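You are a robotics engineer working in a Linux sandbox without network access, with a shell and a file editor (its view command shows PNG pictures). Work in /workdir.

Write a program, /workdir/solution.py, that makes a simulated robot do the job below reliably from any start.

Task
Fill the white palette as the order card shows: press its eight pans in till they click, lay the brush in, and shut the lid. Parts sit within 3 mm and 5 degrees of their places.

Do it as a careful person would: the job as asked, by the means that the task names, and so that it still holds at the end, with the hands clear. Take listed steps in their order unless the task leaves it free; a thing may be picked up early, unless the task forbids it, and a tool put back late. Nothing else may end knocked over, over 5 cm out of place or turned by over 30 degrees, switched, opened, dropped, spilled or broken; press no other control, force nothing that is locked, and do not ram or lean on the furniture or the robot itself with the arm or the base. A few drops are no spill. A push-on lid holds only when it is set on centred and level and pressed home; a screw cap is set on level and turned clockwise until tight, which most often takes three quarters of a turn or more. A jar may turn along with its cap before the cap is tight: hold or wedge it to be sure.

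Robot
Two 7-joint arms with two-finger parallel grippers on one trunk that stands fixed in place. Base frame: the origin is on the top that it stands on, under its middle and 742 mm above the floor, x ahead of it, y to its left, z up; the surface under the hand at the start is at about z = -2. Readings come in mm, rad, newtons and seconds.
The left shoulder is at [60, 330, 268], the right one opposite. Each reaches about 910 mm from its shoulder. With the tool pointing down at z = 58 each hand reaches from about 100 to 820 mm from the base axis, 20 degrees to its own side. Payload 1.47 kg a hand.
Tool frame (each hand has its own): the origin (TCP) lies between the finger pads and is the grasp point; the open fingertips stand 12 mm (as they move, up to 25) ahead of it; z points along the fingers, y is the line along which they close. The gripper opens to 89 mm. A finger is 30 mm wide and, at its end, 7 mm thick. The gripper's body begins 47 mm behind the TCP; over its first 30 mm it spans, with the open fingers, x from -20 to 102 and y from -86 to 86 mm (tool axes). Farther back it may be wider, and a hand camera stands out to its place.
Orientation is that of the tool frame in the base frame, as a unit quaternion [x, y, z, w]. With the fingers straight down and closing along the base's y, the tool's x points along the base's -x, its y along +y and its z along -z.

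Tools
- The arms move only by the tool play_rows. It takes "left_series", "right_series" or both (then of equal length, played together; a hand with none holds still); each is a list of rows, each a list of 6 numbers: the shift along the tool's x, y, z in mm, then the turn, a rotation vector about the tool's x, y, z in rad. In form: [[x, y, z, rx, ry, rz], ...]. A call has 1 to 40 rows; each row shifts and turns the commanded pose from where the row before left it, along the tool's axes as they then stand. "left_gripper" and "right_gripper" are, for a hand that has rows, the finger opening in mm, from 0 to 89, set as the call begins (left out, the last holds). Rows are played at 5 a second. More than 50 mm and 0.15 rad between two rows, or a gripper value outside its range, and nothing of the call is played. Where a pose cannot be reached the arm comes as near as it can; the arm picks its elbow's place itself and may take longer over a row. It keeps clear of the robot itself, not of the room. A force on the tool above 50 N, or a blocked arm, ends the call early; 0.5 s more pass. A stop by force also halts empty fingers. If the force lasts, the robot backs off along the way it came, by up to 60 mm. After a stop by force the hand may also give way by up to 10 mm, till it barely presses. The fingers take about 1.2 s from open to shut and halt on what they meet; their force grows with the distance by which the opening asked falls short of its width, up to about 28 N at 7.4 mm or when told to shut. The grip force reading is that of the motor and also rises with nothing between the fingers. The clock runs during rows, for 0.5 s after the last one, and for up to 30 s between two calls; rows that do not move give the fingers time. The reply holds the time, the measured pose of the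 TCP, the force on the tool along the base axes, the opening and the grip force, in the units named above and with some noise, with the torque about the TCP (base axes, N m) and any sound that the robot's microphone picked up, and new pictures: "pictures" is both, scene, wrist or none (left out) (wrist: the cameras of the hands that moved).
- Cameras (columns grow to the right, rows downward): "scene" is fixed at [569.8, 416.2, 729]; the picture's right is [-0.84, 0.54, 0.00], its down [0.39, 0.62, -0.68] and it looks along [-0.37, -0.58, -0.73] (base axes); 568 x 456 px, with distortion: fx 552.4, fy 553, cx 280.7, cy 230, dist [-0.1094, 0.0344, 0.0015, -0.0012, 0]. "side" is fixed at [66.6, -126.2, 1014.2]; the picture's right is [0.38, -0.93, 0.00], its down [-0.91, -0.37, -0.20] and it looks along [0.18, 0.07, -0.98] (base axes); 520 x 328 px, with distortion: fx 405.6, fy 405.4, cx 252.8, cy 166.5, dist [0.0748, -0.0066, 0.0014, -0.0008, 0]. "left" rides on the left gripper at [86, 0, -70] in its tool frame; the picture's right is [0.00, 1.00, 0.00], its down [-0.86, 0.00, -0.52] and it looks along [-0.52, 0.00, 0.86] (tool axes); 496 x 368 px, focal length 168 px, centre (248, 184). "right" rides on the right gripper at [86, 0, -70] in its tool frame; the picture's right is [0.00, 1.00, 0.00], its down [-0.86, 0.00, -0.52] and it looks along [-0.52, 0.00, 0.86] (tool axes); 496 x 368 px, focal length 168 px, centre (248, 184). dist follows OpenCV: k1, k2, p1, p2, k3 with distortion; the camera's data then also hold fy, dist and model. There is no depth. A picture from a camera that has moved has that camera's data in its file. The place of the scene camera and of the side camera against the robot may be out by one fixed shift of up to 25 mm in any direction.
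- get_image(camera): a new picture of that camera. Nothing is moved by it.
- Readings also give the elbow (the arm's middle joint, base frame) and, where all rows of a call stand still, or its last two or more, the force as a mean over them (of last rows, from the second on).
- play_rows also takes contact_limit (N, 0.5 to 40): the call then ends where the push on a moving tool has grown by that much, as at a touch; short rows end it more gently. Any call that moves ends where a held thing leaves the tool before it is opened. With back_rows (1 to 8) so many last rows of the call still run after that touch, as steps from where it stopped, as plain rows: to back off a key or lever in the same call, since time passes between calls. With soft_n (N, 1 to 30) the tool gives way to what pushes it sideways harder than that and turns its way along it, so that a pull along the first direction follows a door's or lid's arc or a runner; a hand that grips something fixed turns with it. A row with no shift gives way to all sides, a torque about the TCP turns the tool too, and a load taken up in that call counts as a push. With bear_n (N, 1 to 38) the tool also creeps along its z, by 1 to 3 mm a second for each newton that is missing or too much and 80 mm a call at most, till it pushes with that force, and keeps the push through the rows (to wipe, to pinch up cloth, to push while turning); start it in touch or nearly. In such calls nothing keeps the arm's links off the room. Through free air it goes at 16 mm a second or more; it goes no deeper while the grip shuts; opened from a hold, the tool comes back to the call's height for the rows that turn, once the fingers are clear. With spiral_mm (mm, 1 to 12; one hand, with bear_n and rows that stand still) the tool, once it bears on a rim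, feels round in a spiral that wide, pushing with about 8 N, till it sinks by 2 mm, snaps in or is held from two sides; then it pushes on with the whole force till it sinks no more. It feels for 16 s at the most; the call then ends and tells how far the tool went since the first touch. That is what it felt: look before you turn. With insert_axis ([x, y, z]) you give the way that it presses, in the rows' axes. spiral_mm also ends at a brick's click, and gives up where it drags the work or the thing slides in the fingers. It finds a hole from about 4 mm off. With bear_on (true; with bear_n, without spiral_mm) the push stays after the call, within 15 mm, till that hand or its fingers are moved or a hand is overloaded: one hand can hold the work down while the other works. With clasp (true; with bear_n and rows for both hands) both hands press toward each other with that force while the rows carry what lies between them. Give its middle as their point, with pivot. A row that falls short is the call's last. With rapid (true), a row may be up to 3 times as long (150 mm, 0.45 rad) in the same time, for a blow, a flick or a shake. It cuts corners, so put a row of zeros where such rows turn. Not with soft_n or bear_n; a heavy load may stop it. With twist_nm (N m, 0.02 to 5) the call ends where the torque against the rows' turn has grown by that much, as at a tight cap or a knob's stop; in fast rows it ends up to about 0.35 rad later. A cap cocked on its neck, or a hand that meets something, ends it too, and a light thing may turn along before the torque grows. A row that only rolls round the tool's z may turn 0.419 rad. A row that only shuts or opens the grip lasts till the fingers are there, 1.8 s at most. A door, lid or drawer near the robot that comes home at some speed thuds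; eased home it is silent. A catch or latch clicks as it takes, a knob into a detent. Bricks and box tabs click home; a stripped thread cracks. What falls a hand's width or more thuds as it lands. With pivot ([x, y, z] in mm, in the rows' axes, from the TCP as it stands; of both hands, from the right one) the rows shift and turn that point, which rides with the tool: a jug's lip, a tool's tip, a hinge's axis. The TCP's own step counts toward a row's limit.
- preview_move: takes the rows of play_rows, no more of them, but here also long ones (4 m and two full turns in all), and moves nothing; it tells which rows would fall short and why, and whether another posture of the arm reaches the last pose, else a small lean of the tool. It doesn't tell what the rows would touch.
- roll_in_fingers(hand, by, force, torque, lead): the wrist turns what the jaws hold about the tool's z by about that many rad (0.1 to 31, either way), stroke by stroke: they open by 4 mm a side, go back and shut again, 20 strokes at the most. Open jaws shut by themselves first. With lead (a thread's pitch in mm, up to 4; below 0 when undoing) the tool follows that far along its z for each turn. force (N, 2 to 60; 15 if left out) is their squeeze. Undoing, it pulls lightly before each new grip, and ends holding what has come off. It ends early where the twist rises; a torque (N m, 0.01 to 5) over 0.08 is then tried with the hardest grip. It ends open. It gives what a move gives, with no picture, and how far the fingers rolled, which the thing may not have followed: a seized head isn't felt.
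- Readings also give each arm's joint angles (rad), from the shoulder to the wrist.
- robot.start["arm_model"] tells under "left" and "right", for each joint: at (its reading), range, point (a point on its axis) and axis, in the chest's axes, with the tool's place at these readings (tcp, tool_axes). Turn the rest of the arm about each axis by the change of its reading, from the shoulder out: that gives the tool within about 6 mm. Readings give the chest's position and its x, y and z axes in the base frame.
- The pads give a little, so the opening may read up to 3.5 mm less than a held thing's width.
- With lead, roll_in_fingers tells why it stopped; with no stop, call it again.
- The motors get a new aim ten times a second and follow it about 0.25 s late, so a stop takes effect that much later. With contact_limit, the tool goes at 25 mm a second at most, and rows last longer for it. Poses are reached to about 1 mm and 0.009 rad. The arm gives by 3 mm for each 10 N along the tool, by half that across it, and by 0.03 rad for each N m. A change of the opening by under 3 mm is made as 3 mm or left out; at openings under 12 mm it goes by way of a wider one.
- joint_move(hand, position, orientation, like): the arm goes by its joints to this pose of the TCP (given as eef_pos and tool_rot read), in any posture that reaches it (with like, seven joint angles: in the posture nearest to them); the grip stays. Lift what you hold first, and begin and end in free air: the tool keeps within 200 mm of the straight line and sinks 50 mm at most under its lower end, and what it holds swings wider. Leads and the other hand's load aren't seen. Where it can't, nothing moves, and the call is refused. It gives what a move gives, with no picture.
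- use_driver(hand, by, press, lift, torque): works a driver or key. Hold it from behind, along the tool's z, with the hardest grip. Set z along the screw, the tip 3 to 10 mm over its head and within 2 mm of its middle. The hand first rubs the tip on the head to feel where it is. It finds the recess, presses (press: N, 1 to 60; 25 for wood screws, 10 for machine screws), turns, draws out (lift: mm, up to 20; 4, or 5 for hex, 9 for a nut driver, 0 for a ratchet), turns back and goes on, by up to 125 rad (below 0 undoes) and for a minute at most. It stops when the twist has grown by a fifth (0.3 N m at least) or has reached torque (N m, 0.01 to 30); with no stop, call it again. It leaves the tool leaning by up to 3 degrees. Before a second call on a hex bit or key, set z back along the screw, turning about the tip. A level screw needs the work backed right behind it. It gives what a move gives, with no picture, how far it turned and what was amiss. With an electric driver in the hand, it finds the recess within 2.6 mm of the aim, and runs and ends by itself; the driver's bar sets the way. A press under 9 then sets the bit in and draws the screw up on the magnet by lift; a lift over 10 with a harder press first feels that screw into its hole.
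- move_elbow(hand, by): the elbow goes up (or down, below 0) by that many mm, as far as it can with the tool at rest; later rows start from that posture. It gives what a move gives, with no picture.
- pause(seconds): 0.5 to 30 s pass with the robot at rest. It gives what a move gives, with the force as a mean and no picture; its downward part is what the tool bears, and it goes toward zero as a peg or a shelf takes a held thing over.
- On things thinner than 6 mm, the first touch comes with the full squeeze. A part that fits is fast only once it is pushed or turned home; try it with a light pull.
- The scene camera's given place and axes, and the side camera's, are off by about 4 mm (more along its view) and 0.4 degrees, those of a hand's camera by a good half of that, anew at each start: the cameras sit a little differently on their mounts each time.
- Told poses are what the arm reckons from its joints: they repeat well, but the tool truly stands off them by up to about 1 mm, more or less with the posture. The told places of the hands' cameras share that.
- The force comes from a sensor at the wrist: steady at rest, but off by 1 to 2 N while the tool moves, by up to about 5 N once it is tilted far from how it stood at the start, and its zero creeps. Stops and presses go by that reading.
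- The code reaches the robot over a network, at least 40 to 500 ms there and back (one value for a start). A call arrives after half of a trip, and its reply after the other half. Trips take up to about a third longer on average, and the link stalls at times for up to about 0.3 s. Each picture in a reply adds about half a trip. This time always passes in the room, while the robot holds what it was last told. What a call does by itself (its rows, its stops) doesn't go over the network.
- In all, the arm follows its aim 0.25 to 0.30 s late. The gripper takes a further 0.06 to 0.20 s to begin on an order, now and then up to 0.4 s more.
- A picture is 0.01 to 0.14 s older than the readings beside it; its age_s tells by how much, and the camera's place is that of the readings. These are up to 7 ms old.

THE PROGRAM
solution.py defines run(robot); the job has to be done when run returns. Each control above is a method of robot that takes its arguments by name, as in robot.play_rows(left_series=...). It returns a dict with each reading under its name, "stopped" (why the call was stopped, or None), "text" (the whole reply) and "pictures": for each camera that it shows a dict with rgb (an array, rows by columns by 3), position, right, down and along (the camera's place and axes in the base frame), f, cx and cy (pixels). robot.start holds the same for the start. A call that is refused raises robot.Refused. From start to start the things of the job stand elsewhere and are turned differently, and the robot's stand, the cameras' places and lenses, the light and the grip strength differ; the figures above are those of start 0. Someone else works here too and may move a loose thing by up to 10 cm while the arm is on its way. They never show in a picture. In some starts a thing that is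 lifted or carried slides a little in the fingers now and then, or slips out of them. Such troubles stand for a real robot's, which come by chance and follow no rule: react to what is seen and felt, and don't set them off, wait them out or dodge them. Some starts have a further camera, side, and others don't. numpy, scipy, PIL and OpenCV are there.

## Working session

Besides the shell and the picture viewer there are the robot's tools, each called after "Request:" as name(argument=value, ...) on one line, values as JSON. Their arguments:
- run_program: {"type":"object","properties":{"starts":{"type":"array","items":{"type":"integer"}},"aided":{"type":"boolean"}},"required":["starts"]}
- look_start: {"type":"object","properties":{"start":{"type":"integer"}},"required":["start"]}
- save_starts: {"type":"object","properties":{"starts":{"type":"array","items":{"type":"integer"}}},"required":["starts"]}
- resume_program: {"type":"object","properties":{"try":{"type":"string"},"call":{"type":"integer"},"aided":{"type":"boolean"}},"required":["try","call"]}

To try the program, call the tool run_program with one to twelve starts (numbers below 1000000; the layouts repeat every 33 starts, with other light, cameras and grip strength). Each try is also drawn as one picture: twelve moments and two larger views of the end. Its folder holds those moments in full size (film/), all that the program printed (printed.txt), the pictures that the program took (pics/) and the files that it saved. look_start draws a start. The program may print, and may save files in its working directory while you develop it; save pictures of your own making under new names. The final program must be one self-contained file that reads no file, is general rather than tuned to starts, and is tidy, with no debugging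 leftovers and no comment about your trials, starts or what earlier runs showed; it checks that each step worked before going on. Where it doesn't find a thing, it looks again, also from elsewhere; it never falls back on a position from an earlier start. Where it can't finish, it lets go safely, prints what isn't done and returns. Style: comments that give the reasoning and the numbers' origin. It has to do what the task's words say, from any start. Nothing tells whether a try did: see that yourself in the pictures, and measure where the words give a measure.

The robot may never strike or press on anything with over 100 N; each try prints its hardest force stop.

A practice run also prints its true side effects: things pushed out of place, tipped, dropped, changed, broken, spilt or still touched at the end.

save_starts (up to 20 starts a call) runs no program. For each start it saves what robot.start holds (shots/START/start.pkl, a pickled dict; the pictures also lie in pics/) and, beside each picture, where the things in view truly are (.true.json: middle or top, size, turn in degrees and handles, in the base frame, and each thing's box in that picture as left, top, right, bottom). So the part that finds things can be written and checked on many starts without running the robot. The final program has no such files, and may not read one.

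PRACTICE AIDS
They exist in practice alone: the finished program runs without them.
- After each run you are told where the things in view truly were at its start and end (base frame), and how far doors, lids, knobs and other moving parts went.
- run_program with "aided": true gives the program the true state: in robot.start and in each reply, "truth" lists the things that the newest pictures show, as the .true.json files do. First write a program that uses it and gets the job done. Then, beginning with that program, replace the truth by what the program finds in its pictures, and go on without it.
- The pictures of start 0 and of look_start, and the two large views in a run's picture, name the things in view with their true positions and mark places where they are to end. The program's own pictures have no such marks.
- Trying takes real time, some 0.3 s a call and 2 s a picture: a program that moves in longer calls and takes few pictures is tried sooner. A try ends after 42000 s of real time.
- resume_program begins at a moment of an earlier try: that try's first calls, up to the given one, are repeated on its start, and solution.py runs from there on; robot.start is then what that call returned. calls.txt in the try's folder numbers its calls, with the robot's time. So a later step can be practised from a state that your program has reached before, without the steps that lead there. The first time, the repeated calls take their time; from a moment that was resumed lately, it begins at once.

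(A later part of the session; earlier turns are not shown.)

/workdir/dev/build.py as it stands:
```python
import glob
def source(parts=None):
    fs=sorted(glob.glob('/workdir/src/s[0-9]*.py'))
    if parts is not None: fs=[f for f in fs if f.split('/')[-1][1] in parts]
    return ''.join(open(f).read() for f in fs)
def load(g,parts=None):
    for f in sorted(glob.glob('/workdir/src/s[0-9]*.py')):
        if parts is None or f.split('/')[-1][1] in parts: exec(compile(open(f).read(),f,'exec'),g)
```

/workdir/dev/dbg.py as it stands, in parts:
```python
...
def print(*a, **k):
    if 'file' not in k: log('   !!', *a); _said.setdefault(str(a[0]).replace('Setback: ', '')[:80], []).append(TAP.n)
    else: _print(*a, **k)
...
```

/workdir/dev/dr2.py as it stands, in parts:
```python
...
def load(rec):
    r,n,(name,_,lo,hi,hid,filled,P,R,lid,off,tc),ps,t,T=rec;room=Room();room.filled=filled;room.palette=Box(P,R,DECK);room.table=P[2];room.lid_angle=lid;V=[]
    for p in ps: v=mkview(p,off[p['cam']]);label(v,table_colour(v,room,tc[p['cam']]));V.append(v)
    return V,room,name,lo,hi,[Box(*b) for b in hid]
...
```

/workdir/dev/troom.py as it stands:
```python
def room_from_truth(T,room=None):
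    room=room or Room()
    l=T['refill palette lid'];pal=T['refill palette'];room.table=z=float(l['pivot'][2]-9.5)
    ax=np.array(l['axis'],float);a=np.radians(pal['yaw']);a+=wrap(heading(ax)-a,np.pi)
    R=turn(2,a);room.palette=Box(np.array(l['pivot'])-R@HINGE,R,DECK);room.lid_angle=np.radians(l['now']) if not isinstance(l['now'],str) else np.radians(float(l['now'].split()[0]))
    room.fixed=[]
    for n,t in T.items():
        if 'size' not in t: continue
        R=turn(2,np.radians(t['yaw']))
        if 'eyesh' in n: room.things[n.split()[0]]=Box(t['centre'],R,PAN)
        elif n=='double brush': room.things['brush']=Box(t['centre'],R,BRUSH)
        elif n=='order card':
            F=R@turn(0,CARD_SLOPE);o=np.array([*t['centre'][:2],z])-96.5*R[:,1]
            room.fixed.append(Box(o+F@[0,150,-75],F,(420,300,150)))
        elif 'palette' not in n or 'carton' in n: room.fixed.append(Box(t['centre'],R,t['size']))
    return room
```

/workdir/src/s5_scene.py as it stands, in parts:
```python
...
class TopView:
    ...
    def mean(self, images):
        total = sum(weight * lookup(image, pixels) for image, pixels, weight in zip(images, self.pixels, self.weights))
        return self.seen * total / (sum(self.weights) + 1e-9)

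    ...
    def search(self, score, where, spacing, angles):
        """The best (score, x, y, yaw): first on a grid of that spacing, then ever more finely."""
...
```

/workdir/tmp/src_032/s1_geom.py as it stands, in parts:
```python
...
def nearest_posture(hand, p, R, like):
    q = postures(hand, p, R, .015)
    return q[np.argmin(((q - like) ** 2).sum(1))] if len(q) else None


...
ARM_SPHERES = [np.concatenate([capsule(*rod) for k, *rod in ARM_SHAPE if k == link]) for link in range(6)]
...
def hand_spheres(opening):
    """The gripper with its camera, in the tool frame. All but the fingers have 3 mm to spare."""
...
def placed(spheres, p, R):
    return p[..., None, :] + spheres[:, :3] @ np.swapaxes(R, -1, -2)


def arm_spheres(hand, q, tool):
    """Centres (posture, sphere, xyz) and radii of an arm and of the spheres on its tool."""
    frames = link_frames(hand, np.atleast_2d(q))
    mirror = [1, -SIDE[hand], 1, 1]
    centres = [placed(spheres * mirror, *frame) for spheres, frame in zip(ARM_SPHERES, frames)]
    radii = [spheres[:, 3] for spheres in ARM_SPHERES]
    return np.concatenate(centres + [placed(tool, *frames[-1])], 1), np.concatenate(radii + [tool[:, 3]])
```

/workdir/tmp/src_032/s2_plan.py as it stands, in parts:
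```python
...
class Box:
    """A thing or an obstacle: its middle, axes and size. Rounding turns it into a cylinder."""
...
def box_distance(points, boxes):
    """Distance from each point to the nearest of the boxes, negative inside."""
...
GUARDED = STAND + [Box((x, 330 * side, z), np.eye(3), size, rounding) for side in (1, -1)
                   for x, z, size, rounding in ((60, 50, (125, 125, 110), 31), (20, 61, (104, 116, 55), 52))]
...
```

```bash
cd /workdir && cat > dev/t9.py <<'E'
exec(open('/workdir/dev/vc.py').read())
import pickle,re
G=pickle.load(open('runs/037_start207/guard.pkl','rb'))
print(len(G))
print(G[0][-1][:900]); print(G[5][-1][:900])
E
python dev/t9.py; cat dev/vc.py; cat dev/feas.sh; cat dev/feas.py; ls dev
```

```text
244
right hand would fall short: row 16, 17, 18, 19, 20, 21, 22, 23, 24, 25, 26, 27, 28, 29 (row 16: the arm would meet the robot's body; short by 4.0 mm and 0.0 rad; no clear posture reaches the last pose from here)
right hand would fall short: row 22, 23, 24, 25, 26, 27, 28, 29 (row 22: the arm would meet the robot's body; short by 5.0 mm and 0.0 rad; no clear posture reaches the last pose from here)
import sys; sys.path.insert(0,"/workdir/dev")
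from common import *
import build,time,os; build.load(globals(),os.environ.get('PARTS','0123456')); exec(open('/workdir/dev/troom.py').read())
np.set_printoptions(precision=2,suppress=True,linewidth=200)
def mkview(p,err=np.zeros(3)):
    h=p['cam'];st=p['state']
    return View(p,(np.array(st[h+'_eef_pos']),Rotation.from_quat(st[h+'_tool_rot']).as_matrix()),st[h+'_gripper_width'],{k:np.array(st[k+'_joint angles']) for k in HANDS},np.array(err,float))
def startshots(s):
    d=start(s);T=truth(s)
    return [dict(d['pictures'][h],cam=h,state=d,truth=T,n=0) for h in HANDS]
SURV=sorted(x.split('/')[-1] for x in glob.glob('/workdir/runs/009_*')+glob.glob('/workdir/runs/010_*'))
def handshots(r): return [p for p in shots(r) if p['cam'] in HANDS]
def views(r):
    S=handshots(r);err={}
    for h in HANDS:
        E=[camera_error(mkview(p)) for p in S if p['cam']==h and p['state'][h+'_gripper_width']>40][:6];E=[e for e,s in E if s>.6]
        if E: err[h]=np.median(E,0)
    return S,[mkview(p,err[p['cam']]) for p in S]
#!/bin/bash
cd /workdir; seq 0 32 | OMP_NUM_THREADS=1 OPENBLAS_NUM_THREADS=1 xargs -P $(nproc) -n 3 python dev/feas.py | sort -n | sed 's/ | shut 0.[0-3],0,-\?0.0//; s/ [0-9]*s$//'
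import sys; sys.path.insert(0,"/workdir/dev")
from common import *
import build,time,os; build.load(globals(),'012'); exec(open('/workdir/dev/troom.py').read())
ORDER='white pink gold orange teal brown purple black'.split();SEED=int(os.environ.get('SEED',0))
def opt(o): return 'NONE' if o.reach is None else '%s%.1f%s%s'%(o.reach.hand[0],o.cost,'t%.2f'%o.grip.tilt if o.grip.tilt else '','' if o.grip.final else '*%d'%o.grip.shift)
def go(r,load=None,op=None):
    for h,q,tool in ((OTHER[r.hand],r.other,hand_spheres(0)),(r.hand,r.posture,hand_spheres(op or r.opening))):
        if h!=r.hand and abs(room.posture[h]-q).max()<.3: continue
        if load is not None and h==r.hand: sp=load.spheres();tool=np.r_[tool,np.c_[placed(sp,load.p,load.R),sp[:,3]]]
        w=find_way(room,h,q,tool,18,np.zeros((0,7)))
        if w is None:
            w=find_way(room,h,q,tool,5,np.zeros((0,7)));out.append('(tight)' if w else '(NOWAY)')
        if w and (abs(np.array(w))[:,[2,4]]>[1.6,1.6]).any() and h==r.hand: out.append('(odd)')
        room.posture[h]=q
for s in (map(int,sys.argv[1:]) if sys.argv[1:] else range(33)):
    room=room_from_truth(layout(s));room.posture={h:PARKS[0] for h in HANDS};t0=time.time();out=[];done=set();rng=np.random.default_rng([s,SEED])
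    for b in room.fixed:
        if 80<b.size[2]<115: b.size=np.r_[b.size[:2]+30,116];b.p[2]=room.table+55
    while 'brush' in room.things:
        left=[w for w in range(8) if w not in room.filled]
        wells={ORDER[w]:w for w in ([w for w in left if {w-1,w+1}&room.filled] or left)} or {'brush':None}
        for it in range(8):
            o,a,n=min([(*plan_fetch(room,n,w),n) for n,w in wells.items()],key=lambda p:p[0].cost);w=wells[n];wells={n:w}
            if SEED and it==0 and rng.random()<.5:
                for _ in range(50):
                    th=room.things[n];b=Box(th.p+rng.uniform(50,100)*turn(2,rng.uniform(0,7))[:,0],turn(2,th.yaw+rng.uniform(-.6,.6)),th.size);sp=b.spheres()
                    if box_distance(placed(sp,b.p,b.R),room.obstacles((n,))).min()>25 and b.p[0]>0 and b.p[1]>-400 and box_distance(b.p+50*UP,[room.lid()])>40: room.things[n]=b;out.append('<%d,%d>'%tuple(b.p[:2]));break
                continue
            if o.reach is None: out.append(n[:3]+':NONE');break
            if a!=room.lid_angle:
                pl=plan_lid(room,a);out.append('lid%.0f(%s)'%(np.degrees(a),'%.1f,%d'%(pl[0].cost,pl[1]) if pl else 'NONE'))
                if pl: go(pl[0])
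                room.lid_angle=a;room.posture={h:PARKS[0] for h in HANDS};continue
            if o.cost>1 or not o.grip.final: out.append(n[:3]+':'+opt(o))
            elif out and out[-1][0]=='<': out.pop()
            go(o.reach);th=room.things.pop(n);p,R=o.grip.pose(th);load=Box((th.p-p)@R,R.T@th.R,th.size)
            if o.grip.final:
                pl=cheapest(x for x in plan_places(room,w,[o.reach.hand]) if (x.grip.tilt,x.grip.shift)==(o.grip.tilt,o.grip.shift))
                go(pl.reach,load,o.grip.width(th)) if pl.reach else out.append('NOPLACE')
                break
            r=plan_aside(room,o.reach.hand,n,w,o.grip,th)
            if r.reach is None: out.append('NOSPOT');break
            go(r.reach,load,o.grip.width(th));room.things[n]=Box(r.reach.p+r.reach.R@load.p,r.reach.R@load.R,th.size)
        else: out.append('LOOP')
        room.things.pop(n,0)
        if w is not None: room.filled.add(w)
    pl=plan_lid(room,.1)
    if pl: go(pl[0])
    print(s,*out,'| shut','%.1f,%d,%.1f'%(pl[0].cost,pl[1],pl[0].R[2,0]) if pl else 'NONE','%.0fs'%(time.time()-t0),flush=True)
build.py
common.py
dbg.py
dr2.py
dr2.sh
drops.py
ed.py
ev.sh
feas.py
feas.sh
ins.py
legs.py
lg.sh
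lids.py
maps.py
mk.sh
moves.py
ov.py
pal.py
refs.py
show.py
slips.py
sv.py
sv2.py
sv3.py
sv4.py
sv5.py
t1.py
t2.py
t3.py
t4.py
t5.py
t6.py
t7.py
t8.py
t9.py
t_survey.py
tap.py
troom.py
vc.py
wells.py
wm.py
x_base.py
x_base2.py
x_drop.py
x_g3.py
x_guard.py
x_ref2.py
x_survey.py
x_tilt.py
x_tumble.py
x_tumble2.py
xbase.py
xkin.py
```

```bash
cd /workdir && cat > dev/t9.py <<'E'
exec(open('/workdir/dev/vc.py').read())
import pickle,re
G=pickle.load(open('runs/037_start207/guard.pkl','rb'))
ends=np.cumsum([len(s) for s in ARM_SPHERES])
rows=[]
for ang,dy,tilt,w,P,q,t in G:
    m=re.search(r'\(row (\d+): ([^;]*); short by ([\d.]+)',t)
    if not m: rows.append((ang,dy,tilt,w,None)); continue
    n=int(m.group(1)); 
    if n<2: continue
    p,R=P[n-2] # last good
    qq=q
    for pp,RR in P[:n-1]:
        q2=nearest_posture('right',pp,RR,qq)
        if q2 is not None: qq=q2
    tool=hand_spheres(w)
    d=box_distance(placed(tool,p,R),GUARDED)-tool[:,3];i=d.argmin()
    c,r=arm_spheres('right',qq,tool);c=c[0]
    D=np.linalg.norm(c[ends[3]+3:,None]-c[:ends[1]],axis=2)-r[ends[3]+3:,None]-r[:ends[1]]
    print('%4.0f %5.2f %5.2f %d r=%.0f'%(np.degrees(ang),dy,tilt,w,160-3.5*(n-2)),m.group(2)[-12:],'gap %.1f'%d[i],tool[i].round(),(placed(tool,p,R)[i]-[60,-330,0]).round(),'self %.0f'%D.min()) if d[i]>3.5 else None
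print(sum(1 for r in rows))
E
python dev/t9.py
```

```text
 120  3.14  0.65 26 r=111 robot's body gap 10.9 [12. 16. 22.  4.] [-58.  68.  12.] self 10
 120  3.14  0.65 48 r=111 robot's body gap 11.8 [ 92.   0. -82.  29.] [-44.  76. 143.] self 10
 120 -1.97  0.65 26 r=128 robot's body gap 5.2 [  0.  40. -44.  20.] [-86.  68.  57.] self 41
 120 -1.97  0.80 26 r=125 robot's body gap 4.3 [  0.  40. -44.  20.] [-89.  65.  53.] self 28
 120  1.17 -0.62 26 r=128 robot's body gap 4.7 [  0. -40. -44.  20.] [-85.  68.  58.] self 41
 105  1.97  0.65 26 r=108 robot's body gap 6.1 [  0. -40. -44.  20.] [18. 89. 57.] self 22
 105 -1.97  0.65 26 r=122 robot's body gap 6.9 [  0.  40. -44.  20.] [-63.  81.  57.] self 35
 105 -1.97  0.80 26 r=118 robot's body gap 5.6 [  0.  40. -44.  20.] [-67.  79.  53.] self 24
 105 -1.97  0.65 48 r=128 robot's body gap 4.6 [  0.  51. -46.  20.] [-68.  77.  58.] self 35
 105  1.17 -0.62 26 r=122 robot's body gap 6.5 [  0. -40. -44.  20.] [-62.  81.  58.] self 34
 105  1.17 -0.62 48 r=128 robot's body gap 4.1 [  0. -51. -46.  20.] [-67.  77.  59.] self 34
 105 -1.17 -0.62 26 r=108 robot's body gap 5.4 [  0.  40. -44.  20.] [17. 88. 58.] self 22
  90  3.14  0.65 26 r=111 robot's body gap 16.4 [ 92.   0. -82.  29.] [  0.  87. 143.] self 10
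  90  3.14  0.65 48 r=111 robot's body gap 16.4 [ 92.   0. -82.  29.] [  0.  87. 143.] self 10
  90 -1.97  0.65 26 r=114 robot's body gap 6.1 [  0.  40. -44.  20.] [-40.  88.  57.] self 29
  90 -1.97  0.80 26 r=111 robot's body gap 5.4 [  0.  40. -44.  20.] [-45.  86.  53.] self 20
  90 -1.97  0.65 48 r=122 robot's body gap 4.6 [  0.  51. -46.  20.] [-45.  85.  58.] self 29
  90  1.17 -0.62 26 r=118 robot's body gap 9.1 [  0. -40. -44.  20.] [-39.  91.  58.] self 31
  90  1.17 -0.62 48 r=122 robot's body gap 3.9 [  0. -51. -46.  20.] [-44.  85.  59.] self 28
  75  3.14  0.65 26 r=111 robot's body gap 14.8 [ 92.   0. -82.  29.] [ 23.  84. 143.] self 10
  75  3.14  0.65 48 r=111 robot's body gap 14.8 [ 92.   0. -82.  29.] [ 23.  84. 143.] self 10
  75 -1.97  0.65 26 r=108 robot's body gap 6.1 [  0.  40. -44.  20.] [-18.  89.  57.] self 22
  75 -1.97  0.80 26 r=104 robot's body gap 5.7 [  0.  40. -44.  20.] [-22.  88.  53.] self 17
  75 -1.97  0.65 48 r=114 robot's body gap 4.9 [  0.  51. -46.  20.] [-24.  87.  58.] self 23
  75  1.17 -0.62 26 r=111 robot's body gap 8.8 [  0. -40. -44.  20.] [-16.  91.  58.] self 25
  75  1.17 -0.62 48 r=114 robot's body gap 4.2 [  0. -51. -46.  20.] [-23.  87.  59.] self 22
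  60  3.14  0.65 26 r=111 robot's body gap 10.9 [ 12. -16.  22.   4.] [58. 68. 12.] self 10
  60  3.14  0.65 48 r=111 robot's body gap 11.8 [ 92.   0. -82.  29.] [ 44.  76. 143.] self 10
  60  1.97  0.65 26 r=118 robot's body gap 5.2 [  0. -40. -44.  20.] [80. 59. 57.] self 32
  60  1.97  0.80 26 r=114 robot's body gap 6.3 [  0. -40. -44.  20.] [84. 56. 53.] self 22
  60 -1.17 -0.62 26 r=118 robot's body gap 4.4 [  0.  40. -44.  20.] [79. 59. 58.] self 31
  45  3.14  0.65 26 r=111 robot's body gap 10.8 [ 92.   0. -82.  29.] [ 62.  62. 143.] self 10
  45  3.14  0.65 48 r=111 robot's body gap 10.8 [ 92.   0. -82.  29.] [ 62.  62. 143.] self 10
  45  1.97  0.65 26 r=122 robot's body gap 13.4 [  0. -40. -44.  20.] [95. 39. 57.] self 35
  45  1.97  0.80 26 r=114 robot's body gap 8.7 [  8. -20.  10.   8.] [62. 68. 21.] self 22
  45  1.97  0.65 48 r=125 robot's body gap 9.5 [  8. -30.   8.   8.] [66. 64. 20.] self 32
  45 -1.17 -0.62 26 r=122 robot's body gap 12.5 [  0.  40. -44.  20.] [94. 39. 58.] self 34
  45 -1.17 -0.62 48 r=125 robot's body gap 9.5 [-8. 30.  8.  8.] [66. 64. 20.] self 31
  30  3.14  0.65 26 r=111 robot's body gap 10.9 [12. 16. 22.  4.] [68. 58. 12.] self 10
  30  3.14  0.65 48 r=111 robot's body gap 11.8 [ 92.   0. -82.  29.] [ 76.  44. 143.] self 10
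  30  1.97  0.65 26 r=122 robot's body gap 17.7 [  8. -20.  10.   8.] [83. 53. 19.] self 35
  30  1.97  0.80 26 r=114 robot's body gap 10.5 [  8. -20.  10.   8.] [77. 49. 21.] self 22
  30  1.97  0.65 48 r=125 robot's body gap 12.6 [  8. -30.   8.   8.] [81. 45. 20.] self 32
  30  1.97  0.80 48 r=118 robot's body gap 5.8 [  8. -30.   8.   8.] [75. 42. 22.] self 23
  30 -1.17 -0.62 26 r=122 robot's body gap 17.7 [-8. 20. 10.  8.] [84. 53. 18.] self 34
  30 -1.17 -0.62 48 r=125 robot's body gap 12.7 [-8. 30.  8.  8.] [81. 45. 20.] self 31
  15  3.14  0.65 26 r=111 robot's body gap 14.8 [ 92.   0. -82.  29.] [ 84.  23. 143.] self 10
  15  3.14  0.65 48 r=111 robot's body gap 14.8 [ 92.   0. -82.  29.] [ 84.  23. 143.] self 10
  15  1.97  0.65 26 r=122 robot's body gap 19.6 [  0. -40. -44.  20.] [102. -14.  57.] self 35
  15  1.97  0.80 26 r=114 robot's body gap 15.9 [  0. -40. -44.  20.] [ 98. -20.  53.] self 22
  15  1.97  0.65 48 r=122 robot's body gap 11.7 [  0. -51. -46.  20.] [ 94. -22.  58.] self 29
  15  1.97  0.80 48 r=114 robot's body gap 8.0 [  0. -51. -46.  20.] [ 91. -28.  54.] self 22
  15 -1.17 -0.62 26 r=122 robot's body gap 19.0 [  0.  40. -44.  20.] [101. -13.  58.] self 34
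  15 -1.17 -0.62 48 r=122 robot's body gap 11.0 [  0.  51. -46.  20.] [ 93. -21.  59.] self 28
   0  3.14  0.65 26 r=111 robot's body gap 16.4 [ 92.   0. -82.  29.] [ 87.   0. 143.] self 10
   0  3.14  0.65 48 r=111 robot's body gap 16.4 [ 92.   0. -82.  29.] [ 87.   0. 143.] self 10
   0  1.97  0.65 26 r=118 robot's body gap 9.6 [  0. -40. -44.  20.] [ 91. -40.  57.] self 32
   0  1.97  0.80 26 r=111 robot's body gap 5.4 [  0. -40. -44.  20.] [ 86. -45.  53.] self 20
   0 -1.97  0.65 26 r=118 robot's body gap 9.6 [  0.  40. -44.  20.] [91. 40. 57.] self 32
   0 -1.97  0.80 26 r=111 robot's body gap 5.4 [  0.  40. -44.  20.] [86. 45. 53.] self 29
   0  1.17 -0.62 26 r=118 robot's body gap 9.1 [  0. -40. -44.  20.] [91. 39. 58.] self 31
   0 -1.17 -0.62 26 r=118 robot's body gap 9.1 [  0.  40. -44.  20.] [ 91. -39.  58.] self 31
 -30  3.14  0.65 26 r=111 robot's body gap 10.9 [ 12. -16.  22.   4.] [ 68. -58.  12.] self 10
 -30  3.14  0.65 48 r=111 robot's body gap 11.8 [ 92.   0. -82.  29.] [ 76. -44. 143.] self 10
 -30 -1.97  0.65 26 r=122 robot's body gap 17.7 [ 8. 20. 10.  8.] [ 83. -53.  19.] self 35
 -30 -1.97  0.80 26 r=114 robot's body gap 10.5 [ 8. 20. 10.  8.] [ 77. -49.  21.] self 32
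 -30 -1.97  0.65 48 r=125 robot's body gap 12.6 [ 8. 30.  8.  8.] [ 81. -45.  20.] self 32
 -30 -1.97  0.80 48 r=118 robot's body gap 5.8 [ 8. 30.  8.  8.] [ 75. -42.  22.] self 29
 -30  1.17 -0.62 26 r=122 robot's body gap 17.7 [ -8. -20.  10.   8.] [ 84. -53.  18.] self 34
 -30  1.17 -0.62 48 r=125 robot's body gap 12.7 [ -8. -30.   8.   8.] [ 81. -45.  20.] self 31
 -45  3.14  0.65 26 r=111 robot's body gap 10.8 [ 92.   0. -82.  29.] [ 62. -62. 143.] self 10
 -45  3.14  0.65 48 r=111 robot's body gap 10.8 [ 92.   0. -82.  29.] [ 62. -62. 143.] self 10
 -45 -1.97  0.65 26 r=122 robot's body gap 13.4 [  0.  40. -44.  20.] [ 95. -39.  57.] self 35
 -45 -1.97  0.80 26 r=114 robot's body gap 8.7 [ 8. 20. 10.  8.] [ 62. -68.  21.] self 32
 -45 -1.97  0.65 48 r=125 robot's body gap 9.5 [ 8. 30.  8.  8.] [ 66. -64.  20.] self 32
 -45  1.17 -0.62 26 r=122 robot's body gap 12.5 [  0. -40. -44.  20.] [ 94. -39.  58.] self 34
 -45  1.17 -0.62 48 r=125 robot's body gap 9.5 [ -8. -30.   8.   8.] [ 66. -64.  20.] self 31
 -90  3.14  0.65 26 r=111 robot's body gap 16.4 [ 92.   0. -82.  29.] [  0. -87. 143.] self 10
 -90  3.14  0.65 48 r=111 robot's body gap 16.4 [ 92.   0. -82.  29.] [  0. -87. 143.] self 10
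 -90 -1.17 -0.62 26 r=114 robot's body gap 5.6 [  0.  40. -44.  20.] [-39. -88.  58.] self 28
-120  3.14  0.65 48 r=100 robot's body gap 4.7 [ 12. -28.  20.   4.] [-63. -55.  14.] self -0
-143  3.14  0.65 26 r=111 robot's body gap 7.4 [  8. -20.  10.   8.] [-90. -44.  19.] self 10
-143  3.14  0.65 48 r=111 robot's body gap 10.3 [ 12. -28.  20.   4.] [-88. -32.  14.] self 10
0
```

```bash
cd /workdir && cat > dev/t10.py <<'E'
exec(open('/workdir/dev/vc.py').read())
import pickle,re
from scipy.optimize import differential_evolution as de
G=pickle.load(open('runs/037_start207/guard.pkl','rb'))
D=[]
for ang,dy,tilt,w,P,q,t in G:
    m=re.search(r'\(row (\d+): ([^;]*); short by ([\d.]+)',t)
    n=int(m.group(1))
    if n<2 or 'body' not in m.group(2): continue
    if abs(dy)>3: continue
    p=(P[n-2][0]+P[n-1][0])/2;R=P[0][1]
    D.append((ang,dy,tilt,w,p-[60,-330,0],R))
print(len(D),collections.Counter((round(d[1],2),d[2],d[3]) for d in D))
for key in sorted({(round(d[1],2),d[2],d[3]) for d in D}):
    print(key,' '.join('%d:%d'%(round(np.degrees(d[0])),np.hypot(*d[4][:2])) for d in D if (round(d[1],2),d[2],d[3])==key))
C=np.array([placed(hand_spheres(d[3]),d[4],d[5]) for d in D]);r=hand_spheres(26)[:,3]
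def gaps(x):
    B=[Box((x[0],0,x[1]/2),np.eye(3),(x[2],x[3],x[1]),x[4]),Box((-40,0,61),np.eye(3),(104,116,55),52),Box((-58,0,55),np.eye(3),(44,70,60))]
    g=np.minimum(box_distance(C,B),np.linalg.norm(C-[x[5],0,x[6]],axis=2)-x[7])
    return (g-r-x[8]*(r>10)-x[9]*(r>22)).min(1)
res=de(lambda x:np.mean(gaps(x)**2),[(-10,10),(80,140),(100,150),(100,150),(0,50),(0,80),(0,140),(10,70),(-5,10),(-5,15)],maxiter=60,popsize=8,seed=0,polish=False)
print(res.x,res.fun**.5,np.sort(gaps(res.x))[[0,1,2,-3,-2,-1]])
E
python dev/t10.py
```

```text
192 Counter({(1.97, 0.65, 26): 14, (1.97, 0.8, 26): 14, (1.97, 0.65, 48): 14, (1.97, 0.8, 48): 14, (-1.97, 0.65, 26): 14, (-1.97, 0.8, 26): 14, (-1.97, 0.65, 48): 14, (-1.97, 0.8, 48): 14, (1.17, -0.62, 26): 14, (1.17, -0.62, 48): 14, (-1.17, -0.62, 26): 14, (-1.17, -0.62, 48): 14, (0, -0.62, 26): 12, (0, -0.62, 48): 12})
(-1.97, 0.65, 26) 120:126 105:119 90:112 75:105 60:98 45:102 30:105 15:112 0:116 -30:119 -45:119 -90:109 -120:98 -143:105
(-1.97, 0.65, 48) 120:130 105:126 90:119 75:112 60:105 45:105 30:109 15:112 0:116 -30:123 -45:123 -90:112 -120:102 -143:112
(-1.97, 0.8, 26) 120:123 105:116 90:109 75:102 60:95 45:98 30:98 15:102 0:109 -30:112 -45:112 -90:105 -120:95 -143:105
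(-1.97, 0.8, 48) 120:126 105:119 90:112 75:105 60:102 45:105 30:109 15:112 0:112 -30:116 -45:116 -90:105 -120:102 -143:112
(-1.17, -0.62, 26) 120:98 105:105 90:109 75:112 60:116 45:119 30:119 15:119 0:116 -30:105 -45:98 -90:112 -120:123 -143:130
(-1.17, -0.62, 48) 120:105 105:109 90:112 75:116 60:119 45:123 30:123 15:119 0:116 -30:112 -45:105 -90:116 -120:130 -143:133
(0, -0.62, 26) 120:88 75:77 60:81 45:84 30:88 15:88 0:88 -30:88 -45:84 -90:74 -120:84 -143:95
(0, -0.62, 48) 120:88 75:77 60:81 45:84 30:84 15:88 0:84 -30:84 -45:84 -90:74 -120:84 -143:95
(1.17, -0.62, 26) 120:126 105:119 90:116 75:109 60:98 45:98 30:105 15:112 0:116 -30:119 -45:119 -90:109 -120:98 -143:105
(1.17, -0.62, 48) 120:130 105:126 90:119 75:112 60:105 45:105 30:112 15:112 0:116 -30:123 -45:123 -90:112 -120:102 -143:112
(1.97, 0.65, 26) 120:98 105:105 90:109 75:112 60:116 45:119 30:119 15:119 0:116 -30:105 -45:102 -90:109 -120:123 -143:130
(1.97, 0.65, 48) 120:105 105:109 90:112 75:116 60:119 45:123 30:123 15:119 0:116 -30:109 -45:105 -90:116 -120:126 -143:133
(1.97, 0.8, 26) 120:98 105:98 90:105 75:109 60:112 45:112 30:112 15:112 0:109 -30:98 -45:95 -90:105 -120:119 -143:126
(1.97, 0.8, 48) 120:105 105:102 90:105 75:109 60:112 45:116 30:116 15:112 0:112 -30:109 -45:105 -90:109 -120:123 -143:126
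[ -0.51 112.89 103.74 121.03  47.47  17.2   49.66  60.62   1.22  14.6 ] 2.9382943042582936 [-10.62  -8.41  -6.73   6.44   7.56   8.02]
```

```bash
cd /workdir && cat dev/x_guard.py; ls runs/*/guard*.pkl runs/*/base*.pkl 2>/dev/null; cat > dev/t10.py <<'E'
exec(open('/workdir/dev/vc.py').read())
import pickle,re
from scipy.optimize import differential_evolution as de
G=pickle.load(open('runs/037_start207/guard.pkl','rb'))
D=[]
for ang,dy,tilt,w,P,q,t in G:
    m=re.search(r'\(row (\d+): ([^;]*); short by ([\d.]+)',t)
    n=int(m.group(1))
    if n<2 or 'body' not in m.group(2): continue
    if abs(dy)>3: continue
    p=(P[n-2][0]+P[n-1][0])/2;R=P[0][1]
    D.append((ang,dy,tilt,w,p-[60,-330,0],R))
C=np.array([placed(hand_spheres(d[3]),d[4],d[5]) for d in D]);r=hand_spheres(26)[:,3]
def gaps(x):
    g=np.linalg.norm(C-np.stack([C[...,0].clip(x[0],x[1]),0*C[...,0],0*C[...,0]+x[2]],-1),axis=2)-x[3]
    g=np.minimum(g,box_distance(C,[Box((0,0,6),np.eye(3),(128,128,24),64),Box((-58,0,55),np.eye(3),(44,70,60))]))
    return (g-r-x[4]*(r>10)-x[5]*(r>22)).min(1)
res=de(lambda x:np.mean(gaps(x)**2),[(-60,0),(0,50),(30,100),(40,80),(-10,10),(-10,15)],maxiter=60,popsize=8,seed=0,polish=False)
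print(res.x,res.fun**.5,np.sort(gaps(res.x))[[0,1,2,-3,-2,-1]])
E
python dev/t10.py
```

```text
def _run(robot):
    job=Job(robot);arms=job.arms;room=job.room;out=[]
    for hand in HANDS:
        if arms.pose(hand)[0][2] < 315: arms.move(hand, np.r_[arms.aim[hand][0][:2], 320], step=45)
    room.fixed = [card_block(card_at(400, 0), 900), Box((300, 0, 50), np.eye(3), (900, 1800, 130))]
    for hand in HANDS:
        s=SIDE[hand];arms.park(OTHER[hand]);arms.set_opening(hand,26)
        for y in (150,90,0,-90,-130,-170,-210,-250):
            R=pointing_down(0.);p=np.array([200,y*s,250.])
            arms.travel(hand,plain_posture(hand,p,R))
            for x in range(-20,181,20):
                P=[(np.array([x,y*s,z]),R) for z in range(250,19,-10)]
                t=robot.preview_move(**{hand+'_series':rows_through(arms.aim[hand],P)})['text']
                out.append((hand,x,y*s,t,dict(room.posture)))
    pickle.dump(out,open('guard.pkl','wb'))
runs/014_start35/guard.pkl
runs/016_start53/guard.pkl
runs/017_start53/guard.pkl
runs/018_start53/guard.pkl
runs/037_start207/guard.pkl
[-28.13  15.55  50.7   61.64   1.41   7.15] 2.7999169578080054 [-10.35  -9.89  -7.97   4.76   6.85   7.21]
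```

```bash
cd /workdir && cat dev/x_base.py dev/x_base2.py; cat >> dev/t10.py <<'E'
g=gaps(res.x)
for d,e in zip(D,g):
    if abs(e)>4: print('%.0f %.2f %.2f %d  %.1f'%(np.degrees(d[0]),d[1],d[2],d[3],e))
for f in ('016','017','018'):
    X=pickle.load(open('runs/%s_start53/guard.pkl'%f,'rb'));print(len(X),[str(x)[:80] for x in X[0]])
E
python dev/t10.py
```

```text
def _run(robot):
    job=Job(robot);arms=job.arms;room=job.room;out=[];hand='left';rng=np.random.default_rng(1)
    for h in HANDS:
        if arms.pose(h)[0][2] < 315: arms.move(h, np.r_[arms.aim[h][0][:2], 320], step=45)
    room.fixed = [card_block(card_at(400, 0), 900), Box((300, 0, 50), np.eye(3), (900, 1800, 130))]
    arms.park(OTHER[hand]);c=SHOULDER[hand]*[1,1,0]
    for spin in np.radians([0,90,180,-90,45,-135]):
      for az in np.radians([60,110,143,175]):
        e=turn(2,az)[:,0]
        R=pointing_down(az+np.pi,.6)@turn(2,spin);f=best_posture(room,hand,c+210*e+170*UP,R,hand_spheres(89))
        if f is None: continue
        try: arms.travel(hand,f[0])
        except Setback: continue
        for op in (34,80):
            arms.set_opening(hand,op)
            for tilt,z in ((.55,30),(.7,30),(.9,30),(.7,60),(.9,100)):
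                R=pointing_down(az+np.pi,tilt)@turn(2,spin)
                P=[(c+r*e+z*UP,R) for r in range(190,70,-3)]
                t=robot.preview_move(**{hand+'_series':rows_through(arms.aim[hand],P)})['text']
                out.append((spin,az,op,tilt,z,P,t,dict(room.posture)))
    pickle.dump(out,open('guard.pkl','wb'))

def _run(robot):
    job=Job(robot);arms=job.arms;room=job.room;out=[];hand='left';room.table=-1.
    for h in HANDS:
        if arms.pose(h)[0][2] < 315: arms.move(h, np.r_[arms.aim[h][0][:2], 320], step=45)
    room.fixed = [card_block(card_at(400, 0), 900), Box((480, 0, 50), np.eye(3), (700, 1800, 130))]
    arms.park(OTHER[hand]);c=SHOULDER[hand]*[1,1,0];e=turn(2,np.radians(143))[:,0]
    for quarter,sg in ((2,1),(0,-1),(0,1),(2,-1)):
      for dyaw in (0,-.2,.2):
        pan=Box((-21,391,4),turn(2,np.radians(-27)+dyaw),PAN)
        p,R=Grip(quarter,sg*.62,0,False).pose(pan);f=best_posture(room,hand,p+60*e+60*UP,R,hand_spheres(60))
        if f is None: print('no posture',quarter,sg);continue
        try: arms.travel(hand,f[0])
        except Setback: print('no way',quarter,sg);continue
        for play in (0,8,14):
            arms.set_opening(hand,PAN[1-quarter%2]+play)
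            for tilt,shift in itertools.product((.45,.55,.65,.8) if sg>0 else (.45,.55,.62),(0,5,-5)):
                p,R=Grip(quarter,sg*tilt,shift,False).pose(pan)
                for wn,way in (('z',-R[:,2]),('flat',e*.85+.5*UP)):
                    P=[(p+d*way,R) for d in range(40,0,-4)]+[(p-d*UP,R) for d in (0,3,8)]
                    t=robot.preview_move(**{hand+'_series':rows_through(arms.aim[hand],P)})['text']
                    out.append((quarter,dyaw,play,sg*tilt,shift,wn,P,t))
    pickle.dump(out,open('guard.pkl','wb'))
[-28.13  15.55  50.7   61.64   1.41   7.15] 2.7999169578080054 [-10.35  -9.89  -7.97   4.76   6.85   7.21]
120 -1.97 0.65 26  4.8
120 1.17 -0.62 26  4.2
105 1.97 0.65 26  4.1
105 -1.97 0.65 26  4.1
90 -1.97 0.65 26  4.2
90 1.17 -0.62 26  7.2
75 0.00 -0.62 26  -9.9
75 0.00 -0.62 48  -4.8
75 -1.97 0.65 26  4.1
75 1.17 -0.62 26  6.9
60 0.00 -0.62 26  -6.5
45 1.97 0.65 26  4.4
15 1.97 0.80 48  -4.5
15 1.17 -0.62 48  -4.6
0 1.17 -0.62 48  -4.6
0 -1.17 -0.62 48  -4.6
-45 -1.97 0.65 26  4.4
-90 0.00 -0.62 26  -10.4
-90 0.00 -0.62 48  -8.0
-90 1.97 0.80 48  -4.8
-143 1.97 0.80 48  -5.4
240 ['0.0', '1.0471975511965976', '34', '0.55', '30', '[(array([155.  , 494.54,  30.  ]), array([[-0.43, -0.87, -0.26],\n       [-0.74, ', 'left hand would fall short: row 26, 27, 28, 29, 30, 31, 32, 33, 34, 35, 36, 37, ', "{'left': array([-0.07, -0.48, -0.93,  2.5 , -0.24,  1.56, -2.83]), 'right': arra"]
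396 ['1', '0', '0', '0.45', '0', 'z', '[(array([-29.9 , 373.53,  65.82]), array([[ 0.41,  0.89,  0.2 ],\n       [ 0.8 , ', 'left hand would fall short: row 1, 2, 3, 4, 5, 6, 7, 8, 9, 10, 11, 12, 13 (row 1']
378 ['0', '0', '0', '0.45', '0', 'z', '[(array([-38.25, 399.79,  65.3 ]), array([[ 0.8 , -0.45,  0.39],\n       [-0.41, ', 'left hand would fall short: row 1, 2, 3, 4, 5, 6, 7, 8, 9, 10, 11, 12, 13 (row 1']
```

```bash
cd /workdir && cat > dev/t11.py <<'E'
exec(open('/workdir/dev/t10.py').read().split('def gaps')[0])
def ev(L):
    B=[Box((x-60,0,z),np.eye(3),s,ro) for x,z,s,ro in L]+[Box((0,0,6),np.eye(3),(128,128,24),64),Box((-58,0,55),np.eye(3),(44,70,60))]
    g=(box_distance(C,B)-r).min(1);print(L,'\n',np.percentile(g,[0,5,25,50,75,95,100]))
    for i in np.argsort(-g)[:5]: d=D[i];print('   %.0f %.2f %.2f %d  %.1f'%(np.degrees(d[0]),d[1],d[2],d[3],g[i]))
A=(60, 50, (125, 125, 110), 31)
ev([A,(20, 61, (104, 116, 55), 52)])
ev([A,(56, 61, (176, 124, 55), 60)])
ev([A,(20, 61, (104, 116, 55), 52),(80,50,(124,124,70),62)])
ev([A,(20, 61, (104, 116, 55), 52),(80,50,(128,128,70),64)])
ev([A,(55, 50, (178, 132, 70), 66)])
E
python dev/t11.py; (dev/feas.sh > tmp/feas_old.txt 2>&1; cat tmp/feas_old.txt | cut -c1-220)
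```

```text
[(60, 50, (125, 125, 110), 31), (20, 61, (104, 116, 55), 52)] 
 [-18.07 -10.83  -5.63  -1.39   3.56  11.09  17.92]
   15 1.97 0.65 26  17.9
   15 -1.17 -0.62 26  17.3
   30 -1.17 -0.62 26  16.0
   -30 1.17 -0.62 26  16.0
   -30 -1.97 0.65 26  15.9
[(60, 50, (125, 125, 110), 31), (56, 61, (176, 124, 55), 60)] 
 [-18.07 -10.83  -6.86  -4.69  -1.38   3.58   7.32]
   90 1.17 -0.62 26  7.3
   75 1.17 -0.62 26  7.1
   90 -1.97 0.65 26  4.4
   105 1.97 0.65 26  4.4
   75 -1.97 0.65 26  4.4
[(60, 50, (125, 125, 110), 31), (20, 61, (104, 116, 55), 52), (80, 50, (124, 124, 70), 62)] 
 [-18.07 -11.07  -7.31  -3.84  -0.67   3.79   7.32]
   90 1.17 -0.62 26  7.3
   75 1.17 -0.62 26  7.1
   105 -1.97 0.65 26  5.1
   105 1.17 -0.62 26  4.7
   90 -1.97 0.65 26  4.4
[(60, 50, (125, 125, 110), 31), (20, 61, (104, 116, 55), 52), (80, 50, (128, 128, 70), 64)] 
 [-18.07 -11.73  -8.83  -4.85  -1.45   3.61   7.32]
   90 1.17 -0.62 26  7.3
   75 1.17 -0.62 26  7.1
   105 -1.97 0.65 26  5.1
   105 1.17 -0.62 26  4.7
   90 -1.97 0.65 26  4.4
[(60, 50, (125, 125, 110), 31), (55, 50, (178, 132, 70), 66)] 
 [-18.07 -12.84 -10.36  -6.28  -2.98   0.54   4.01]
   90 1.17 -0.62 26  4.0
   75 1.17 -0.62 26  3.6
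   120 -1.97 0.65 26  1.7
   120 1.17 -0.62 26  1.1
   90 -1.97 0.65 26  1.1
Traceback (most recent call last):
  File "/workdir/dev/feas.py", line 41, in <module>
    r=plan_aside(room,o.reach.hand,n,w,o.grip,th)
TypeError: plan_aside() takes 3 positional arguments but 6 were given
Traceback (most recent call last):
  File "/workdir/dev/feas.py", line 41, in <module>
    r=plan_aside(room,o.reach.hand,n,w,o.grip,th)
TypeError: plan_aside() takes 3 positional arguments but 6 were given
Traceback (most recent call last):
  File "/workdir/dev/feas.py", line 41, in <module>
    r=plan_aside(room,o.reach.hand,n,w,o.grip,th)
TypeError: plan_aside() takes 3 positional arguments but 6 were given
Traceback (most recent call last):
  File "/workdir/dev/feas.py", line 41, in <module>
    r=plan_aside(room,o.reach.hand,n,w,o.grip,th)
TypeError: plan_aside() takes 3 positional arguments but 6 were given
Traceback (most recent call last):
  File "/workdir/dev/feas.py", line 41, in <module>
    r=plan_aside(room,o.reach.hand,n,w,o.grip,th)
TypeError: plan_aside() takes 3 positional arguments but 6 were given
Traceback (most recent call last):
  File "/workdir/dev/feas.py", line 41, in <module>
    r=plan_aside(room,o.reach.hand,n,w,o.grip,th)
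TypeError: plan_aside() takes 3 positional arguments but 6 were given
Traceback (most recent call last):
  File "/workdir/dev/feas.py", line 41, in <module>
    r=plan_aside(room,o.reach.hand,n,w,o.grip,th)
TypeError: plan_aside() takes 3 positional arguments but 6 were given
Traceback (most recent call last):
  File "/workdir/dev/feas.py", line 41, in <module>
    r=plan_aside(room,o.reach.hand,n,w,o.grip,th)
TypeError: plan_aside() takes 3 positional arguments but 6 were given
Traceback (most recent call last):
  File "/workdir/dev/feas.py", line 41, in <module>
    r=plan_aside(room,o.reach.hand,n,w,o.grip,th)
TypeError: plan_aside() takes 3 positional arguments but 6 were given
Traceback (most recent call last):
  File "/workdir/dev/feas.py", line 41, in <module>
    r=plan_aside(room,o.reach.hand,n,w,o.grip,th)
TypeError: plan_aside() takes 3 positional arguments but 6 were given
Traceback (most recent call last):
  File "/workdir/dev/feas.py", line 41, in <module>
    r=plan_aside(room,o.reach.hand,n,w,o.grip,th)
TypeError: plan_aside() takes 3 positional arguments but 6 were given
15 | shut 0.3,-92,0.0
```

```bash
cd /workdir && sed -i 's/r=plan_aside(room,o.reach.hand,n,w,o.grip,th)/r=plan_aside(room,(o.reach.hand,n,w,o.grip,load),th)/' dev/feas.py && (dev/feas.sh > tmp/feas_old.txt 2>&1; cat tmp/feas_old.txt | cut -c1-200); grep -n -i "handle" src/*
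```

```text
0 pur:r2.3t-0.45*0 bla:l2.1t-0.45*0 pin:l2.6t-0.62*0
1 pin:r2.5t-0.45*-5 bru:r1.5*0
2 pin:l1.2 lid100(0.2,0) bla:l2.0t-0.25*0 whi:l3.1t-0.62*-5 (tight) bru:r3.8t-0.62*0 lid126(0.0,0)
3 bro:l2.2t-0.45*0
4 lid100(0.3,0) ora:l2.2t-0.25*5 tea:l1.4t-0.25 lid126(0.0,0)
5 bla:l2.8t-0.45*-5 lid100(0.2,0) ora:r2.1t-0.25*-5 whi:r1.7t0.60 bru:r3.5t-0.45*0 lid126(0.0,0)
6 gol:l1.8t-0.25*0 lid100(0.2,0) bla:l2.3t-0.45*0 lid126(0.0,0)
7 gol:l2.2t0.45*0 lid100(0.2,0) pur:r1.3t0.45 bla:r1.4t0.60 lid126(0.0,0)
8 lid100(0.2,0) pur:l1.7t-0.25 lid126(0.0,0)
9 bru:r5.4t0.65*22
10 lid100(0.2,0) bro:l2.3t-0.45*0 lid126(0.0,0)
11 tea:l2.1t-0.45*0 lid100(0.2,0) whi:l1.7*0 lid126(0.0,0) bru:r1.3t0.25
12 whi:r1.8*10 lid60(0.2,0) ora:l2.2*0 lid100(0.0,0) lid126(0.0,0)
13 lid100(0.2,0) bro:r1.7t-0.25*0 bla:r1.9t-0.25*0 lid126(0.0,0)
14 lid100(0.2,0) pin:l1.2 bro:r2.4t-0.45*-5 lid126(0.0,0)
15 | shut 0.3,-92,0.0
16 whi:r2.4t-0.45*0 | shut 1.4,45,0.0
17 pur:l1.7t-0.25 lid100(0.2,0) lid46(0.0,0) tea:r3.3t-0.25*-5 lid126(0.3,0)
18 pur:l2.5t-0.45*0 pin:l2.6t-0.45*0 whi:l3.3t0.25*0 whi:l1.7t0.45
19 bru:l3.0t0.65*0
20 lid100(0.2,0) pin:l1.9t-0.25*0 bla:l3.3t-0.45*-10 whi:r3.2t-0.25*-5 lid126(0.0,0)
21 lid100(0.3,45) ora:r2.1*-5 lid126(0.0,0) | shut 0.3,45,0.0
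22 pin:l2.1t0.45*0 lid100(0.2,0) tea:r1.8t0.25*0 lid126(0.0,0) bro:l3.3t-0.45*-5 lid46(0.2,0) bla:r2.4*0 lid126(0.3,0)
23 bru:r1.5*0
24 lid100(0.3,0) pin:l2.2t-0.45*0 lid126(0.0,0)
25 pin:l2.1t-0.45*0 pur:l2.3t-0.45*0
26 lid100(0.2,0) lid126(0.0,0)
27 ora:l1.7*-5 bla:l1.2t-0.25
28 lid60(0.2,0) pur:l2.2*0 lid100(0.0,0) bla:l1.9t-0.25*0 lid126(0.0,0)
29 lid100(0.2,0) ora:l1.6*-5 bru:r3.7*22 lid126(0.0,0)
30 gol:r2.1t-0.25*-5 bla:r2.8t-0.45*0
31 lid100(0.2,0) bro:l2.1*10 whi:l2.1t-0.25 lid126(0.0,0) bru:r2.0t-0.25*0
32 ora:r3.2t-0.62*-10 tea:l2.3t-0.45*0 bro:r2.3t-0.45*0
src/s0_head.py:34:HANDLE = np.array([70., 12.])
src/s5_scene.py:13:COLOURS = {**PAN_COLOURS, 'handle': (1.24, 1.07, 1.27, .5, 1.25), 'table': (1., 1., 1., .35, 1.6)}
src/s5_scene.py:58:    """How much each label counts for a pan. Pale pink and warm white come close to the handle's colour."""
src/s5_scene.py:59:    return {name: 1, 'handle': .5 * (name in ('pink', 'white'))}
src/s5_scene.py:156:        share, face, size, sink = top.share(handle=1, pink=.8), HANDLE - [0, 1], BRUSH, 3
src/s5_scene.py:297:    """The brush set right lengthwise by its pink handle.
src/s5_scene.py:301:    ticks, length = np.arange(-70, 70, .25), int(HANDLE[0] / .25)
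src/s5_scene.py:307:    return Box(brush.p + toward * (end - HANDLE[0] / 2), brush.R, BRUSH)
```

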